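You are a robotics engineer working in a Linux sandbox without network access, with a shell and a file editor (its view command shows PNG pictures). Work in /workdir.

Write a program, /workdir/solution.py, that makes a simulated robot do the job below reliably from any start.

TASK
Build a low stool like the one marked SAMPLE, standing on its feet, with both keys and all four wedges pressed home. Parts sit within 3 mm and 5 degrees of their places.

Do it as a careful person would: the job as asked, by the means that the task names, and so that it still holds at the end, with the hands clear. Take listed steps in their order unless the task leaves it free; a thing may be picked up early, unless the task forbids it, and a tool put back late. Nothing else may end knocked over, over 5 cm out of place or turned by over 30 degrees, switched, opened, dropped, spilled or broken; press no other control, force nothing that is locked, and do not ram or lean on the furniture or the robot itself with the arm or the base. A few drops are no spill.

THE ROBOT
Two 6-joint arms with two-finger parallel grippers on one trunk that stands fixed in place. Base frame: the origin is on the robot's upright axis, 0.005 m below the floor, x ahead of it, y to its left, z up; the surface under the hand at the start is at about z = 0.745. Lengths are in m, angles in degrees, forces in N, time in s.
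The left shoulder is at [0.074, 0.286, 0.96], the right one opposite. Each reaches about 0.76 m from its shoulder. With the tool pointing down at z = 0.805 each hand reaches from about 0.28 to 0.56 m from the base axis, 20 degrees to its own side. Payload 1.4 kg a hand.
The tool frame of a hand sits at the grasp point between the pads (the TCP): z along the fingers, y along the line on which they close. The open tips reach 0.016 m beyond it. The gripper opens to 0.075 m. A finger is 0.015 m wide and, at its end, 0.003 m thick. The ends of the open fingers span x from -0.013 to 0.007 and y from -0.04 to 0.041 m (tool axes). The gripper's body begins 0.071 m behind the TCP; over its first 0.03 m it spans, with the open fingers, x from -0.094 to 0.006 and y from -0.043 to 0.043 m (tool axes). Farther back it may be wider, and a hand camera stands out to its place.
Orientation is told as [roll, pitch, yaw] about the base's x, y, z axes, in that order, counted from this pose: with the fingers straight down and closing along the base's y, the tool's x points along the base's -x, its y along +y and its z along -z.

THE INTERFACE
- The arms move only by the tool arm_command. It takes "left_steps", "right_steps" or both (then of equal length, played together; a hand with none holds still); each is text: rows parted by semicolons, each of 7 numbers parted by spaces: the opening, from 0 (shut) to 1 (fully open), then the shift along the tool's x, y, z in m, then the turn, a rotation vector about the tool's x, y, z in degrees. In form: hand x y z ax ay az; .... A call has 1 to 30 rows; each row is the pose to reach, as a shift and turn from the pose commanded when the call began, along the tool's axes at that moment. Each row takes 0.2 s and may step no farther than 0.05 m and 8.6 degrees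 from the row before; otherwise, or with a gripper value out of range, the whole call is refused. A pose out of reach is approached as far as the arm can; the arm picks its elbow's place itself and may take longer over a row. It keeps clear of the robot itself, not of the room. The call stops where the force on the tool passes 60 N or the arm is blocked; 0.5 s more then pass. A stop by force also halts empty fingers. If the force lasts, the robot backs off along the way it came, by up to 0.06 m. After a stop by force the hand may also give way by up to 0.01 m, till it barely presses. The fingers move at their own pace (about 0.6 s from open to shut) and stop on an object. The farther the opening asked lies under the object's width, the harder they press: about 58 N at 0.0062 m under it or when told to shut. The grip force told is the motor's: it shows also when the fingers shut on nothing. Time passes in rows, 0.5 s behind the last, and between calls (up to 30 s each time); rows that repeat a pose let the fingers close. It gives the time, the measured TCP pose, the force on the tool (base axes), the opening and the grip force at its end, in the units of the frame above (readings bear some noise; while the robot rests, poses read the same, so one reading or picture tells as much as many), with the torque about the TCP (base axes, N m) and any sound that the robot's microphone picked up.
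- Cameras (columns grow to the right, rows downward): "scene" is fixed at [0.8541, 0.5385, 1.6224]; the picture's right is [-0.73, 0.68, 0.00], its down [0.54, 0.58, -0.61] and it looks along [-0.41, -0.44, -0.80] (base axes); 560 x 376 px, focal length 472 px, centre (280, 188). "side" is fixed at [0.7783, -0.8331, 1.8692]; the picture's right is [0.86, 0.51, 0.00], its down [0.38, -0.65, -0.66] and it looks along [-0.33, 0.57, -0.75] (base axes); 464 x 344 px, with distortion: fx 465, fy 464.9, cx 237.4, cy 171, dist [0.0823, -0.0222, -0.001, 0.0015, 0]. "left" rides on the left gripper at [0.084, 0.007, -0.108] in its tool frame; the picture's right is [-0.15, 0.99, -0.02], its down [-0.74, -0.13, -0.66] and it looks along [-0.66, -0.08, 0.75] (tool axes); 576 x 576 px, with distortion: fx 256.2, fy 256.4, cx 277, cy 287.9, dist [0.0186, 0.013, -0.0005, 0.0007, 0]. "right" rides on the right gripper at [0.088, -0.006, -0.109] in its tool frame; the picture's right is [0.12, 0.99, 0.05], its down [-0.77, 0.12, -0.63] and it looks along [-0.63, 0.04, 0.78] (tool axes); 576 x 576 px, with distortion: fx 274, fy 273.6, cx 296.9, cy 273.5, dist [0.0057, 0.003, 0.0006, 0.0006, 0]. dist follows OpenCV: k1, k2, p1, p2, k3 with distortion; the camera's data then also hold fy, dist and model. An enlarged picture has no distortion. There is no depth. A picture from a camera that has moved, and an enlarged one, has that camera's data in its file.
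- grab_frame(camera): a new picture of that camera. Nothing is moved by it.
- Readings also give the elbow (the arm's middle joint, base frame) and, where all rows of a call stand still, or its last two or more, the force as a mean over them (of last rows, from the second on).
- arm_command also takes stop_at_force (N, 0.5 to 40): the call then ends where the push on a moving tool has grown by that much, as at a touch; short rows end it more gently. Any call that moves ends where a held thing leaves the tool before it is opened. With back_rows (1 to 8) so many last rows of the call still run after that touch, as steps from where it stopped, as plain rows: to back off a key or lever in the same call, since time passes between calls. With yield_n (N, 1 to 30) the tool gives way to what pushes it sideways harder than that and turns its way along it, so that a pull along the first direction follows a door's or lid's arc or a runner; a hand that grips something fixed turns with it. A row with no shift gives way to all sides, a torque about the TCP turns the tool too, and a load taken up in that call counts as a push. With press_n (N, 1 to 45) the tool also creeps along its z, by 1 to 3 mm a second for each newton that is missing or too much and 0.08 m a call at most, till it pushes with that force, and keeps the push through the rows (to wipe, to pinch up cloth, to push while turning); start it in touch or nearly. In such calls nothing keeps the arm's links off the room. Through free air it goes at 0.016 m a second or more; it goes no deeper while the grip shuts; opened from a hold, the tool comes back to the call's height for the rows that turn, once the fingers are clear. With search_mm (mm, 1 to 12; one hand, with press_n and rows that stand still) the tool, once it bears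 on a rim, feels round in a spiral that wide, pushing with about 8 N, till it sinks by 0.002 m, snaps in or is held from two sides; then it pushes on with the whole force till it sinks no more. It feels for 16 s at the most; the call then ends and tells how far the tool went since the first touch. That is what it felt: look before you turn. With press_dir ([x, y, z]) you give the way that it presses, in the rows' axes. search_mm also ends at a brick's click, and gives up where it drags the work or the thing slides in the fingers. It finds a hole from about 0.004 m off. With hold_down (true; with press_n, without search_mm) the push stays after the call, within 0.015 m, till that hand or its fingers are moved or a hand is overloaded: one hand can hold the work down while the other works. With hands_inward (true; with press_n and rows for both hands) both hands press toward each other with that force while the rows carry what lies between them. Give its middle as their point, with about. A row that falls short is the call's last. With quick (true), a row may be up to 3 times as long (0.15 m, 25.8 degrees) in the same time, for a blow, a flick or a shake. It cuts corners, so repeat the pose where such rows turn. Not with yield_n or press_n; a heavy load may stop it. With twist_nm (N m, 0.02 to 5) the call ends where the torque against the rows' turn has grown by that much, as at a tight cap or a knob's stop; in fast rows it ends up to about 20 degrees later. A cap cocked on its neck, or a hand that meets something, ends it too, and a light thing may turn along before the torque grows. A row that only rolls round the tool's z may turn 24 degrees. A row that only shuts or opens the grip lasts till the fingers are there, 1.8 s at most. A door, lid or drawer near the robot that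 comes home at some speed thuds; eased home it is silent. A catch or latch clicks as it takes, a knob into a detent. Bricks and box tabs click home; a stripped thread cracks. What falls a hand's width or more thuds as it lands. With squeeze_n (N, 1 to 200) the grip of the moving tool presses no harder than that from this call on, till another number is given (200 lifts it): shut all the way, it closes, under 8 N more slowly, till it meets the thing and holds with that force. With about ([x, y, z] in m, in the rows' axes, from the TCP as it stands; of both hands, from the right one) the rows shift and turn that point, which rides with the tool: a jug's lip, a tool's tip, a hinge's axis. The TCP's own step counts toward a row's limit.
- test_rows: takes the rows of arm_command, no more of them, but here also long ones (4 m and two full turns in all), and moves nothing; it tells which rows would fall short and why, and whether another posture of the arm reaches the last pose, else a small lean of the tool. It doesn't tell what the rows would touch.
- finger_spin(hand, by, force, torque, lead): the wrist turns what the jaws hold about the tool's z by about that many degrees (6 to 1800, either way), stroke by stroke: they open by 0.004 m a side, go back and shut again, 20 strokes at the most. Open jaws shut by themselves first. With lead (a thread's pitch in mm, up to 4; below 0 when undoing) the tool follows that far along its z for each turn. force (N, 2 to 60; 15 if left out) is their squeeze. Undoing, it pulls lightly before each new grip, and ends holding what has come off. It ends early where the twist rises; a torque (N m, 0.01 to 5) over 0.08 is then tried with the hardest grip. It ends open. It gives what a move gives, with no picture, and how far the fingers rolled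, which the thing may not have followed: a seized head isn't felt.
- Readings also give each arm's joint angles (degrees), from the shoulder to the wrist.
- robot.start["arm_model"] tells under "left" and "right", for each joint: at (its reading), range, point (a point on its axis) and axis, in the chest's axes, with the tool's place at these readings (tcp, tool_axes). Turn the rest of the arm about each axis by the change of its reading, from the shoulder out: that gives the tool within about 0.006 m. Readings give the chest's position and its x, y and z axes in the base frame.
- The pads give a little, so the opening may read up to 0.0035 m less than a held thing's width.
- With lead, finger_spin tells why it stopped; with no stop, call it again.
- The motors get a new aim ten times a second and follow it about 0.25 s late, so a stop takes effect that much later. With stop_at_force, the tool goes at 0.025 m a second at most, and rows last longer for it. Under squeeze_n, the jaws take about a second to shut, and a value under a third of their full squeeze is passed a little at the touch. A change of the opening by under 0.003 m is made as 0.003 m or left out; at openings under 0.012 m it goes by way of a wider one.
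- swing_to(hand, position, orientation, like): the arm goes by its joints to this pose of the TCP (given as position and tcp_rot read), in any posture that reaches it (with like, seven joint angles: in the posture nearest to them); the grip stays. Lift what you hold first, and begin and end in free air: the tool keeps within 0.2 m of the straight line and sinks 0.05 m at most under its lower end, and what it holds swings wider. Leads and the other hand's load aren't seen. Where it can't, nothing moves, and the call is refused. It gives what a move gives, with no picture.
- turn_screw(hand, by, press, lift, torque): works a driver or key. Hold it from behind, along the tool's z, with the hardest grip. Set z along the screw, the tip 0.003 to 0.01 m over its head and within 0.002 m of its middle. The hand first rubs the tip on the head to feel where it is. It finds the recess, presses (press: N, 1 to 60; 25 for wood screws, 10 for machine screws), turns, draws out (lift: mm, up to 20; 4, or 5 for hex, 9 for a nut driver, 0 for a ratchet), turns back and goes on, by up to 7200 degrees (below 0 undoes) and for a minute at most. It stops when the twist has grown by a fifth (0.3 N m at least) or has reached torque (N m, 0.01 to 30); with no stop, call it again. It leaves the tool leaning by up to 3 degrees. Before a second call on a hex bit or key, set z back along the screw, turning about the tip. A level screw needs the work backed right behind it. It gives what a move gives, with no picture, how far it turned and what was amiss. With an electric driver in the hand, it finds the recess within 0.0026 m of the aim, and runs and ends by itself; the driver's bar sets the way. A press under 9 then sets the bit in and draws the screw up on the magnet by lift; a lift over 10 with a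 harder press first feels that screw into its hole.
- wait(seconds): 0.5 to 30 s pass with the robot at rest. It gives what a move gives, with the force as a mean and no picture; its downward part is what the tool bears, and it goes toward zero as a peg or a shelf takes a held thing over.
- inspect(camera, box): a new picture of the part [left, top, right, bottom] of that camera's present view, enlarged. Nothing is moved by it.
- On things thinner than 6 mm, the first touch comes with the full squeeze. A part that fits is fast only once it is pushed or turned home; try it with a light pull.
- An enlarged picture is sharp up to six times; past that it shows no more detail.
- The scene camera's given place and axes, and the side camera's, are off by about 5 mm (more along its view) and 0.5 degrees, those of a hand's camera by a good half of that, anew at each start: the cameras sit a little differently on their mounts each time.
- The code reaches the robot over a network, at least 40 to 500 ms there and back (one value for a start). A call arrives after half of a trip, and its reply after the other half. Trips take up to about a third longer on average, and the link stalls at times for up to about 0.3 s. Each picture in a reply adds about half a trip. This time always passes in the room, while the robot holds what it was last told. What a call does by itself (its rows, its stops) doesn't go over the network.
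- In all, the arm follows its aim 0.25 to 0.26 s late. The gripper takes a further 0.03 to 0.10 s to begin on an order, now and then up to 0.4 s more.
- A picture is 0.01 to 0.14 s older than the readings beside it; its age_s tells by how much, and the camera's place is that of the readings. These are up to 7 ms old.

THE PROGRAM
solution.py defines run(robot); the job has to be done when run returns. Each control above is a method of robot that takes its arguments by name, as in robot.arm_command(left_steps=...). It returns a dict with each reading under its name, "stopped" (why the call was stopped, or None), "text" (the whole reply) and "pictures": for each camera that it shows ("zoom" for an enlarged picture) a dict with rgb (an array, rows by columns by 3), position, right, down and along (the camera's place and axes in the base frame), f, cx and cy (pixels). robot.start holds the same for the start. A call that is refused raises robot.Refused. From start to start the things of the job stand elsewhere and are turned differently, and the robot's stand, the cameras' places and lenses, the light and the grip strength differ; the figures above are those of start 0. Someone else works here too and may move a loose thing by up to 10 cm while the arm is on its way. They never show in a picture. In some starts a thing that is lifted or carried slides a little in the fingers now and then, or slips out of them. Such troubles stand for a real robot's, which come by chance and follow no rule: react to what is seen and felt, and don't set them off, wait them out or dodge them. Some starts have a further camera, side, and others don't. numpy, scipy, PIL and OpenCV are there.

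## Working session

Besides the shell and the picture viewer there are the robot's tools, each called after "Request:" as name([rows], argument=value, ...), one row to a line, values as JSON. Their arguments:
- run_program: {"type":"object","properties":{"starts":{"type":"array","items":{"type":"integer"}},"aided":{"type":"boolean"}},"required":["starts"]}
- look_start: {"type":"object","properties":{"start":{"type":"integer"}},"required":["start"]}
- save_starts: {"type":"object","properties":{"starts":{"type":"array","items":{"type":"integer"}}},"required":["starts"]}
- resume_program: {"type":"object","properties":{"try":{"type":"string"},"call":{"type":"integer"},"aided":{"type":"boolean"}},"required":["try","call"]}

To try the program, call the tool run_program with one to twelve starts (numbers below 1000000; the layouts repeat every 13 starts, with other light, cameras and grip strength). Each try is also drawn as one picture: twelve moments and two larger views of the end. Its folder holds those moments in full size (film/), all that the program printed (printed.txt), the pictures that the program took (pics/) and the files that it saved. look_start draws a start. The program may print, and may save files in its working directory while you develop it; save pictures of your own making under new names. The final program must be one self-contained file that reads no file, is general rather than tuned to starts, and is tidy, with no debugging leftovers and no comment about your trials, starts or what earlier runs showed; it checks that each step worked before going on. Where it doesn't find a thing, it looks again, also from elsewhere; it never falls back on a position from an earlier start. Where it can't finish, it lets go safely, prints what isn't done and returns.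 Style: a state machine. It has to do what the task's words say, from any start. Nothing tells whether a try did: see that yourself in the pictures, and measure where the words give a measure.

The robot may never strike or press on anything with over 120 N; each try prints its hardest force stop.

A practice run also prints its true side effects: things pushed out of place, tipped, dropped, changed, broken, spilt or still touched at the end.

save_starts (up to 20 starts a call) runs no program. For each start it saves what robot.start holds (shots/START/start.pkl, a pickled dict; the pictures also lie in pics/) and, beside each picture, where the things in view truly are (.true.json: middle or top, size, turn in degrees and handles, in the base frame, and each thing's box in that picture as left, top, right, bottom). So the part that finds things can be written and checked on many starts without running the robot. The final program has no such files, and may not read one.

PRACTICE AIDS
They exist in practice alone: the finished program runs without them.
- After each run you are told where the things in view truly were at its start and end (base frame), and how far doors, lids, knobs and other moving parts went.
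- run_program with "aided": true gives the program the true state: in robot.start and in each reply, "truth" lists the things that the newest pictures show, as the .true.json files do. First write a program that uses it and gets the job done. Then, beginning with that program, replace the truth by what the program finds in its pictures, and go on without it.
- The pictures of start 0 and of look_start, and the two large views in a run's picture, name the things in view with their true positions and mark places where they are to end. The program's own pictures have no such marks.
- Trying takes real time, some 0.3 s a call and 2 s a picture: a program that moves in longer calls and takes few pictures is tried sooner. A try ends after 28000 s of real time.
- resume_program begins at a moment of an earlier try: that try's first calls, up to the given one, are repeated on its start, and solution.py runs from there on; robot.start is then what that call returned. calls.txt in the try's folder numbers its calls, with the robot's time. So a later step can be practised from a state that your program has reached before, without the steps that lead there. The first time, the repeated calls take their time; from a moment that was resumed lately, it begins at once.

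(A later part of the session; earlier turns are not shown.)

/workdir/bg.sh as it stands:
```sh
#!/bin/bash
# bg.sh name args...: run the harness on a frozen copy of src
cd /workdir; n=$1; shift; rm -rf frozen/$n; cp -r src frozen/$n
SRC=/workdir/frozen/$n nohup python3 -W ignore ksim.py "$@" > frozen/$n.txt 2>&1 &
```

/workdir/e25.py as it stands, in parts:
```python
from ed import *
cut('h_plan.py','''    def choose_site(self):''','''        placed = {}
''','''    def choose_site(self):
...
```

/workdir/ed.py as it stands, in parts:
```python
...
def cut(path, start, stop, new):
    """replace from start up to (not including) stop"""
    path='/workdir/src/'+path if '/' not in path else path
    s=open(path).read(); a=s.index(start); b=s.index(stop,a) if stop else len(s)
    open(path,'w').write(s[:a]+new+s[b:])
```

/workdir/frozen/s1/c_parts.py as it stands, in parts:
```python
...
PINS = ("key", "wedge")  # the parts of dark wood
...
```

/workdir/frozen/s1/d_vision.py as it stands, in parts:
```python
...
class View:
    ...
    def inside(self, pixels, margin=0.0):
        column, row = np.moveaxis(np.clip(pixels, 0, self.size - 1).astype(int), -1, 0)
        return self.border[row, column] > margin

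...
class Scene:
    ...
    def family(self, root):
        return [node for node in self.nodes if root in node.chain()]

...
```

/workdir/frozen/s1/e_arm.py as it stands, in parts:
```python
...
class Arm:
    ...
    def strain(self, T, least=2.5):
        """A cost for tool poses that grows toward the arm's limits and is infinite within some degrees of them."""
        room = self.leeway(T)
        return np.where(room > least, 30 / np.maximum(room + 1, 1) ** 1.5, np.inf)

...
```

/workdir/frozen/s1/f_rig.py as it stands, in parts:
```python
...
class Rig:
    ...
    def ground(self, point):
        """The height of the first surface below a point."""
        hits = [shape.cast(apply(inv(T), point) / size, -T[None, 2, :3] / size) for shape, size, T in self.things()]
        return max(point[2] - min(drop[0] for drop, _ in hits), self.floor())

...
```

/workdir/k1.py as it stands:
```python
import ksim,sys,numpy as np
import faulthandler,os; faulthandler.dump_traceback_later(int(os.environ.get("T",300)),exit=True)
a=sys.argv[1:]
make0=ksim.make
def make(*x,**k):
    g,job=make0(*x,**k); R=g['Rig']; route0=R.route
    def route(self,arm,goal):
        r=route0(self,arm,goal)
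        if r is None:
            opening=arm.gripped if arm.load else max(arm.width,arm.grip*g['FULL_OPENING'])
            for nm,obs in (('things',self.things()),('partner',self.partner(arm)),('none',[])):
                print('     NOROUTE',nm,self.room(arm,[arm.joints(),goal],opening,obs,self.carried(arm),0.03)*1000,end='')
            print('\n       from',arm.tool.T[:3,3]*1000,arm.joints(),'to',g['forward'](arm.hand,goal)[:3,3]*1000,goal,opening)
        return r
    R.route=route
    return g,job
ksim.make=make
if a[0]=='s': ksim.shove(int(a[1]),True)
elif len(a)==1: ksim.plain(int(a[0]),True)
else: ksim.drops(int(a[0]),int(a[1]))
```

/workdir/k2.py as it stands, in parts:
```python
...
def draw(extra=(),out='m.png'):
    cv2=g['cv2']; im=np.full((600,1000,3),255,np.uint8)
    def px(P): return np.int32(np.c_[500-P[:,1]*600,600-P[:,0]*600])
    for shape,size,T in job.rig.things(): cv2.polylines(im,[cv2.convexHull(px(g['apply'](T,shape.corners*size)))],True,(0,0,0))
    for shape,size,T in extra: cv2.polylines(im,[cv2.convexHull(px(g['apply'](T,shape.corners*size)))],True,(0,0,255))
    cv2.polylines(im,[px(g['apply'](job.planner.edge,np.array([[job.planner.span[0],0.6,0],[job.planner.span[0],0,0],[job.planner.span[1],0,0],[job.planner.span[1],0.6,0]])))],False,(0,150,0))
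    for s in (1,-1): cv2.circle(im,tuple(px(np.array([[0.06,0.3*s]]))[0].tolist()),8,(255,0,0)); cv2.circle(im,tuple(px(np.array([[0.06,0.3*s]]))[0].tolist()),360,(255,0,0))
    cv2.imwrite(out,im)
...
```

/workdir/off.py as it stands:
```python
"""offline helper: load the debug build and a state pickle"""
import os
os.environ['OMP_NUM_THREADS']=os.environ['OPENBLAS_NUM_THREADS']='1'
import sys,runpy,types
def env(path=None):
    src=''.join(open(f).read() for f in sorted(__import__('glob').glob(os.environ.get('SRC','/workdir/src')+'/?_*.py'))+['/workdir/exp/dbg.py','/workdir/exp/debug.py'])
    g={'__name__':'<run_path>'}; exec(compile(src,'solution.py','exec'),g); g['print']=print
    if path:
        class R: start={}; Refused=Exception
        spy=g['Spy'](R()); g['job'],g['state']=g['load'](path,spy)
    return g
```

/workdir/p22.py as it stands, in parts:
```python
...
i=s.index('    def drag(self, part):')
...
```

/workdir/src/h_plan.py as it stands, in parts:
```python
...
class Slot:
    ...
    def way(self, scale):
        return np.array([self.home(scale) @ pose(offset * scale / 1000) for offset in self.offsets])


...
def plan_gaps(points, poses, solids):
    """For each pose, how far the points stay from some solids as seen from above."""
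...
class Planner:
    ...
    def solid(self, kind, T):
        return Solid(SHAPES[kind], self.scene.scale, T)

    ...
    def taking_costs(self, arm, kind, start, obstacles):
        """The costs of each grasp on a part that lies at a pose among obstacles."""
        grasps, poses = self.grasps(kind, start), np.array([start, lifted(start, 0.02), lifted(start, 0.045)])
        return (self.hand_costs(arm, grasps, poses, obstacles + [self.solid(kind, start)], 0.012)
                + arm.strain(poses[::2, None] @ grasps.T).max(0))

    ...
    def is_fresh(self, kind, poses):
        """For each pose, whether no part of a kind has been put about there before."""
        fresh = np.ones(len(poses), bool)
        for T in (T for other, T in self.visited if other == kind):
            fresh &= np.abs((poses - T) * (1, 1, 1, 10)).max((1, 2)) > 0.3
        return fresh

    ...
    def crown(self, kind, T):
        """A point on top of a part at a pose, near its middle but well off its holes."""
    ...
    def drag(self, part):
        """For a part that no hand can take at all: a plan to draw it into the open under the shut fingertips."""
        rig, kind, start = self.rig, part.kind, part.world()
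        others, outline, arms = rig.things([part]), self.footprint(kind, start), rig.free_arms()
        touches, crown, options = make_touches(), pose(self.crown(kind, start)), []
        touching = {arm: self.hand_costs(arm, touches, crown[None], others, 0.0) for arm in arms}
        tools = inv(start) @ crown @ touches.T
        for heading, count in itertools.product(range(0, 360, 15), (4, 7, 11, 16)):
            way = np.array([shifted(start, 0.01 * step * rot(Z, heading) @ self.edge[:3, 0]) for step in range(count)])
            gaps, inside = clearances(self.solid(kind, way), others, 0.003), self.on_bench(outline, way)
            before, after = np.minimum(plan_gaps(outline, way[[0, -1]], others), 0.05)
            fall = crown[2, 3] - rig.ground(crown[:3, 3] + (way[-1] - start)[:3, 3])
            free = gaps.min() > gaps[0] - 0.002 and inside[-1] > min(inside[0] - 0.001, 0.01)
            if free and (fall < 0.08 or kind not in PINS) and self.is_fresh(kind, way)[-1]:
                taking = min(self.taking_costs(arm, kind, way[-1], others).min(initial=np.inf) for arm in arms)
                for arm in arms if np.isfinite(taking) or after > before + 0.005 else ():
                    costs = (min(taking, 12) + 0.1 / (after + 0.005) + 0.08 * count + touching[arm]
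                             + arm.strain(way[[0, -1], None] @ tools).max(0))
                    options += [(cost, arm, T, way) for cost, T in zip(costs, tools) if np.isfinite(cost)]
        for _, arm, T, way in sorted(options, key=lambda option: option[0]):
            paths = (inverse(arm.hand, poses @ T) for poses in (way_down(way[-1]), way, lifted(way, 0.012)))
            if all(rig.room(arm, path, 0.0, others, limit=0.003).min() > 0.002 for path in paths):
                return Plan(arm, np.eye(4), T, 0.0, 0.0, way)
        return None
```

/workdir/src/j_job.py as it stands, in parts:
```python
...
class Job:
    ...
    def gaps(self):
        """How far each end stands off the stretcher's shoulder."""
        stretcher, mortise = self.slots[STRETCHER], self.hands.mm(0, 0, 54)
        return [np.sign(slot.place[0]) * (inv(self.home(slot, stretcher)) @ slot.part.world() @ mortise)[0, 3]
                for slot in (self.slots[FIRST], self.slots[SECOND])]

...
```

View /workdir/m.png

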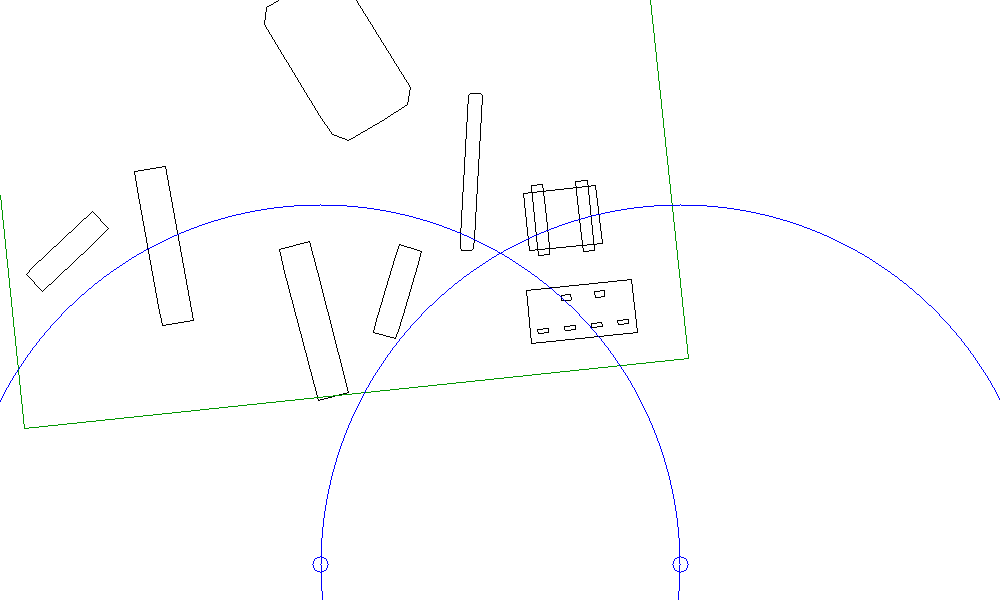

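```bash
cd /workdir && cat > e26.py <<'EOF'
from ed import *
cut('h_plan.py','''            before, after = np.minimum(plan_gaps''','''        for _, arm, T, way in sorted(options''','''            fall = crown[2, 3] - rig.ground(crown[:3, 3] + (way[-1] - start)[:3, 3])
            free = gaps.min() > gaps[0] - 0.002 and inside[-1] > min(inside[0] - 0.001, 0.01)
            if free and (fall < 0.08 or kind not in PINS) and self.is_fresh(kind, way)[-1]:
                taking = min(self.taking_costs(arm, kind, way[-1], others).min(initial=np.inf) for arm in arms)
                reach = min(math.dist(way[-1, :2, 3], arm.shoulder[:2]) for arm in arms)
                room = min(plan_gaps(outline, way[-1:], others)[0], 0.05)
                afterward = min(taking, 4 + 20 * max(reach, 0.4)) + 0.1 / (room + 0.005)
                for arm in arms:
                    costs = afterward + 0.08 * count + touching[arm] + arm.strain(way[[0, -1], None] @ tools).max(0)
                    options += [(cost, arm, T, way) for cost, T in zip(costs, tools) if np.isfinite(cost)]
''')
EOF
PYTHONPATH=. python3 e26.py; (T=250 python3 k1.py 24 3 2>&1 | grep -v '^>'| tail -22;T=200 python3 k1.py 23 8 2>&1 | grep -v '^>'| tail -8 ) > a.txt & T=250 python3 k1.py s 1120 2>&1 | grep -v '^>' | tail -22; T=250 python3 k1.py s 1018 2>&1 | grep -v '^>' | tail -22; wait; cat a.txt
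```

```text
  take-drag foot left [581. 721.] -> [432. 705.]
  take board left [465. 310.] 15 rest 0 -> [400. 507.] 104
  take foot left [432. 705.] -137 rest 0 -> [427. 701.] -157
DROP foot [514. 171.] -> [493. 100.]
Setback in clear_site: dropped
  take foot left [427. 701.] -157 rest 0 -> [440. 207.] -80
  take foot left [493. 100.] 80 rest 0 -> [470.  33.] -80
  take end right [633. -68.] 96 rest 0 -> [440. 207.] -80
  take end left [440. 207.] -80 rest 0 -> [429. 267.] -80
  take stretcher right [714.  48.] -3 rest 0 -> [444. 180.] -80
  take end right [ 641. -142.] 96 rest 0 -> [470.  33.] -80
  take key left [ 510. -166.] -84 rest 0 -> [437. 222.] -80
  take key right [ 504. -111.] -83 rest 0 -> [473.  18.] -80
  take board left [400. 507.] 104 rest 0 -> [424. 115.] -80
  take board left [590. 560.] 10 rest 0 -> [486. 125.] -80
shove 1120 foot [514. 171.] -> [493. 100.] ok takes 13  53s
  take stretcher right [635.  56.] 26 rest 0 -> [ 694. -209.] 22
  take board left [505. 203.] 0 rest 0 -> [563. 210.] -81
  take foot left [400. 658.] 98 rest 0 -> [424. 194.] -80
  take foot left [434. 408.] -70 rest 0 -> [456.  16.] -80
  take end right [650. -48.] 105 rest 0 -> [424. 194.] -80
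  take end left [424. 194.] -80 rest 0 -> [413. 255.] -80
  take stretcher right [ 694. -209.] 22 rest 0 -> [429. 167.] -80
  take end right [ 669. -121.] 105 rest 0 -> [456.  16.] -80
  take key right [ 530. -109.] -76 rest 0 -> [ 446. -183.] 106
  take key left [ 446. -183.] 106 rest 0 -> [422. 209.] -80
  take key right [ 544. -164.] -76 rest 0 -> [458.   1.] -80
DROP board [434. 534.] -> [471. 449.]
Setback in fetch_part: dropped
  take board left [471. 449.] 25 rest 0 -> [408.  99.] -80
  take board left [563. 210.] -81 rest 0 -> [472. 111.] -80
shove 1018 board [434. 534.] -> [471. 449.] ok takes 13  16s
  take stretcher right [ 477. -222.] 96 rest 0 -> [ 474. -621.] 8
  take foot right [ 621. -202.] 164 rest 0 -> [ 441. -105.] -100
  take foot left [625. 291.] 114 rest 0 -> [500. -34.] 67
DROP foot rest 0 at [707. 100.] yaw 1
Setback in clear_site: dropped
  take-drag foot left [707. 100.] -> [725. 124.]
  take-drag foot left [725. 124.] -> [703. 273.]
  take-drag foot left [703. 273.] -> [553. 289.]
  take foot right [ 441. -105.] -100 rest 0 -> [ 441. -105.] -100
  take foot left [553. 289.] 1 rest 0 -> [460. -25.] -115
  take foot right [460. -25.] -115 rest 0 -> [ 409. -285.] -100
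  take end right [ 535. -463.] 84 rest 0 -> [ 441. -105.] -100
  take end left [ 441. -105.] -100 rest 0 -> [452. -42.] -100
  take stretcher right [ 474. -621.] 8 rest 0 -> [ 436. -132.] -100
  take end right [ 527. -540.] 84 rest 0 -> [ 409. -285.] -100
  take end right [ 409. -285.] -100 rest 0 -> [ 413. -263.] -100
drop 24 3 foot rest 0 at [707. 100.] yaw 1 ok takes 11  132s
Setback in drag_part: no key can be brought to its place
Setback in drag_part: no key can be brought to its place
Setback in drag_part: no key can be brought to its place
Setback in drag_part: no key can be brought to its place
Setback in drag_part: no key can be brought to its place
Setback in drag_part: no key can be brought to its place
Not done; not built in: key, board, board, wedge, wedge, wedge, wedge.
drop 23 8 key rest 2 at [ 379. -167.] yaw 51 FAIL takes 1 {'drag_part: no key can be brought to its place': 12} 41s
```

```bash
cd /workdir
./bg.sh s2 shove 1123 3000 3; ./bg.sh d2 drops 24 100; sleep 575; wc -l frozen/?2.txt; grep -h "FAIL\|{\|takes 1[6-9] .*s$\|takes [2-9][0-9]\|Error" frozen/?2.txt
```

```text
  64 frozen/d2.txt
  26 frozen/s2.txt
  90 total
drop 24 7 end rest 1 at [ 413. -172.] yaw -160 FAIL takes 1 {'clear_litter: no free way for the right arm': 1, 'park: no free way for the right arm': 15} 31s
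drop 25 7 key rest 1 at [ 541. -116.] yaw -86 FAIL takes 0 {'drag_part: no key can be brought to its place': 14} 73s
```

```bash
cd /workdir && sleep 578
```

```text
(no output)
```

```bash
cd /workdir && sleep 575; wc -l frozen/?2.txt; grep -h "FAIL\|{\|takes 1[6-9] .*s$\|takes [2-9][0-9]\|Error" frozen/?2.txt
```

```text
  275 frozen/d2.txt
   83 frozen/s2.txt
  358 total
drop 24 7 end rest 1 at [ 413. -172.] yaw -160 FAIL takes 1 {'clear_litter: no free way for the right arm': 1, 'park: no free way for the right arm': 15} 31s
drop 25 7 key rest 1 at [ 541. -116.] yaw -86 FAIL takes 0 {'drag_part: no key can be brought to its place': 14} 73s
drop 31 6 end rest 1 at [340. -23.] yaw 152 FAIL takes 1 {'clear_litter: no free way for the right arm': 1, 'park: no free way for the right arm': 15, 'letting go: no free way for the right arm': 2} 28s
drop 33 5 end rest 1 at [ 847. -324.] yaw -168 FAIL takes 11 {'drag_part: no end can be brought to its place': 9} 46s
drop 35 7 key rest 2 at [518. -68.] yaw -50 ok takes 3 {'clear_litter: no free way for the right arm': 1} 6s
drop 38 14 wedge rest 1 at [523. -99.] yaw 61 FAIL takes 0 {'drag_part: no wedge can be brought to its place': 13} 88s
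drop 41 7 end rest 1 at [383. 105.] yaw -80 ok takes 4 {'clear_litter: no free way for the right arm': 1, 'park: no free way for the right arm': 1} 6s
```

```bash
cd /workdir && pkill -9 -f "ksim.py shove"; for c in "24 7" "31 6" "35 7"; do T=100 python3 k1.py $c 2>&1| sed -n '/DROP/,$p' | grep -v '^>' | head -9; done; i=0; for c in "24 7" "25 7" "38 14"; do i=$((i+1)); python3 k2.py $c 1 <<EOF | tail -1
draw(out='m$i.png',extra=[sc.solid(n) for a in rig.arms.values() if a.load for n in sc.family(a.load)])
EOF
done;  python3 -c "
import cv2,numpy as np
cv2.imwrite('m.png',np.vstack([cv2.resize(cv2.imread(f)[200:450,300:850],None,fx=1.6,fy=1.6) for f in ('m1.png','m2.png','m3.png')]))"
```

```text
DROP end rest 1 at [ 413. -172.] yaw -160
Setback in set_end: dropped
  take end right [ 463. -153.] -160 rest 1 -> [ 665. -262.] -121
     NOROUTE things [21.8 30. ]     NOROUTE partner [-7.3 30. ]     NOROUTE none [28.1 30. ]
       from [ 337.3 -165.2  811.9] [ 27.6   2.9 153.  -15.7  94.7   5.6] to [ 573.4 -349.   806.9] [-13.2  53.3  69.8  42.3  52.3 -66.9] 0.02898
Setback in clear_litter: no free way for the right arm
     NOROUTE things [21.8 30. ]     NOROUTE partner [-7.3 13.4]     NOROUTE none [28.1 30. ]
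       from [ 337.3 -165.2  811.9] [ 27.6   2.9 153.  -15.7  94.7   5.6] to [ 576.6 -276.7  836.9] [ 4.7 36.8 95.6  8.5 99.5 11.5] 0.02898
Setback in park: no free way for the right arm
DROP end rest 1 at [340. -23.] yaw 152
Setback in set_end: dropped
  take end right [387. -48.] 152 rest 1 -> [ 627. -248.] 124
     NOROUTE things [23.5 27.8]     NOROUTE partner [-8.2 30. ]     NOROUTE none [30. 30.]
       from [327.8 -56.3 804.3] [  49.1   28.4  111.2   40.4   90.  -102.6] to [ 571.  -228.4  799.3] [  12.5   61.    53.9   65.2   90.  -111.4] 0.0477158
Setback in clear_litter: no free way for the right arm
     NOROUTE things [23.5 30. ]     NOROUTE partner [-8.2 30. ]     NOROUTE none [30. 30.]
       from [327.8 -56.3 804.3] [  49.1   28.4  111.2   40.4   90.  -102.6] to [ 522.8 -139.7  829.3] [ 24.3  56.3  55.8  67.9  90.  -88.1] 0.0477158
Setback in park: no free way for the right arm
DROP key rest 2 at [518. -68.] yaw -50
Setback in start_pin: dropped
  take-drag key right [498. -45.] -> [490. -16.]
  take key right [490. -16.] -50 rest 2 -> [489. -21.] -80
     NOROUTE things [ 2.2 -8.4]     NOROUTE partner [30. 30.]     NOROUTE none [30. 30.]
       from [523.6 -59.6 800.3] [ 21.9  61.5  53.2  57.8  58.8 -75.8] to [498.6 -76.2 795.3] [ 21.2  53.7  69.4  49.9  58.7 -76.6] 0.00941
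Setback in clear_litter: no free way for the right arm
  take key right [ 486. -320.] -89 rest 0 -> [440.  60.] -90
drop 35 7 key rest 2 at [518. -68.] yaw -50 ok takes 3 {'clear_litter: no free way for the right arm': 1} 6s
drop 24 7 end rest 1 at [ 413. -172.] yaw -160 ok takes 0  2s
drop 25 7 key rest 1 at [ 541. -116.] yaw -86 ok takes 0  0s
drop 38 14 wedge rest 1 at [523. -99.] yaw 61 ok takes 0  0s
```

View /workdir/m.png

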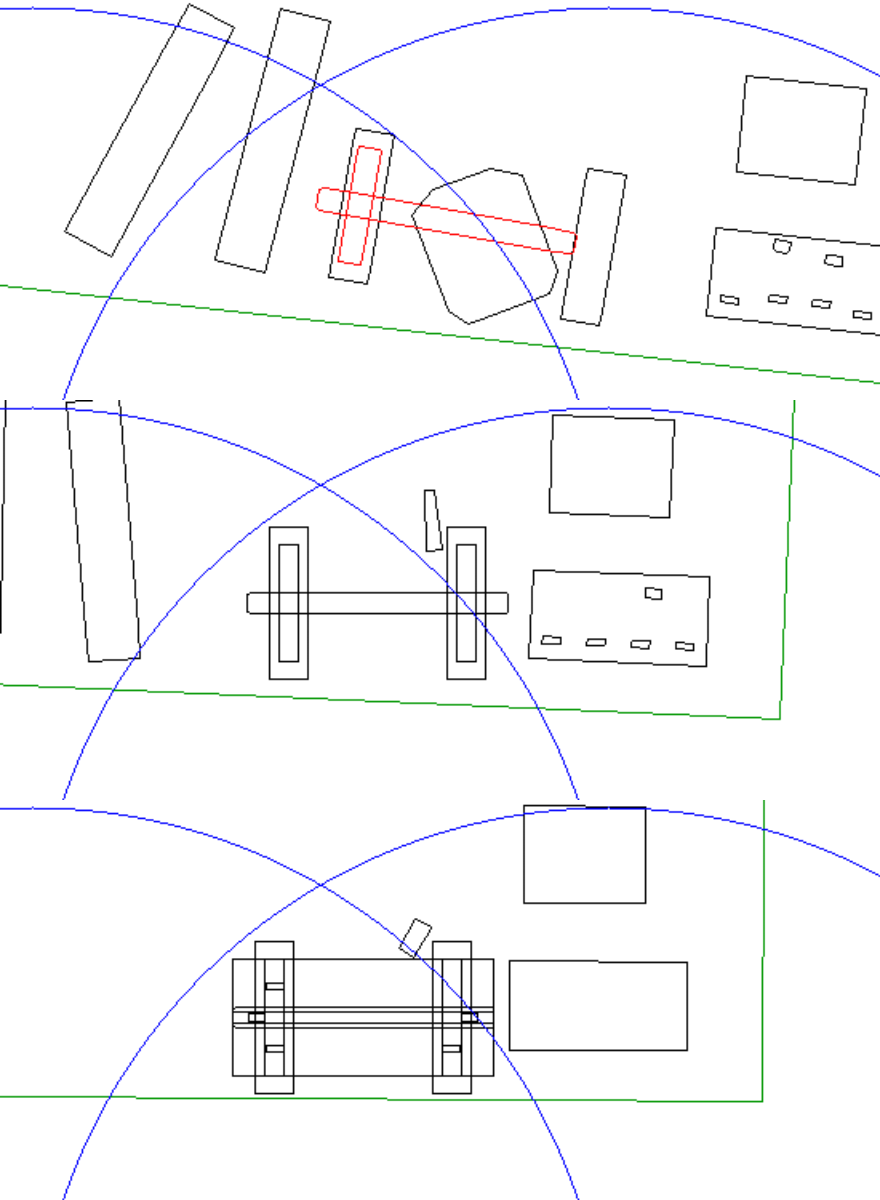

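```bash
cd /workdir && ps aux | grep -c ksim; tail -5 frozen/d2.txt; grep -c . frozen/d2.txt; wc -l src/*.py solution.py; cat mkfinal.sh; python3 lint.py; awk 'length>120{print FILENAME": "FNR}' src/*.py
```

```text
3
drop 42 11 wedge rest 1 at [ 385. -143.] yaw 171 ok takes 2  5s
drop 42 12 wedge rest 1 at [436. -92.] yaw -179 ok takes 1  0s
drop 42 13 wedge rest 1 at [ 391. -261.] yaw 55 ok takes 1  0s
drop 42 14 wedge rest 1 at [ 402. -127.] yaw -151 ok takes 3  5s
base 42 ok takes 16 
295
   115 src/a_base.py
   122 src/b_shape.py
   116 src/c_parts.py
   449 src/d_vision.py
   266 src/e_arm.py
   336 src/f_rig.py
   290 src/g_find.py
   661 src/h_plan.py
   299 src/i_skill.py
   920 src/j_job.py
  3473 solution.py
  7047 total
#!/bin/bash
cd /workdir; cat src/?_*.py | grep -v '^\s*if DEBUG' > final.py
python3 -m py_compile final.py && python3 lint.py final.py; grep -n DEBUG final.py; wc -l final.py
[ "$1" = use ] && cp final.py solution.py
true
src/f_rig.py: 312
src/f_rig.py: 323
src/g_find.py: 112
src/g_find.py: 199
src/h_plan.py: 415
src/j_job.py: 181
src/j_job.py: 554
src/j_job.py: 659
src/j_job.py: 759
src/j_job.py: 798
src/j_job.py: 851
```

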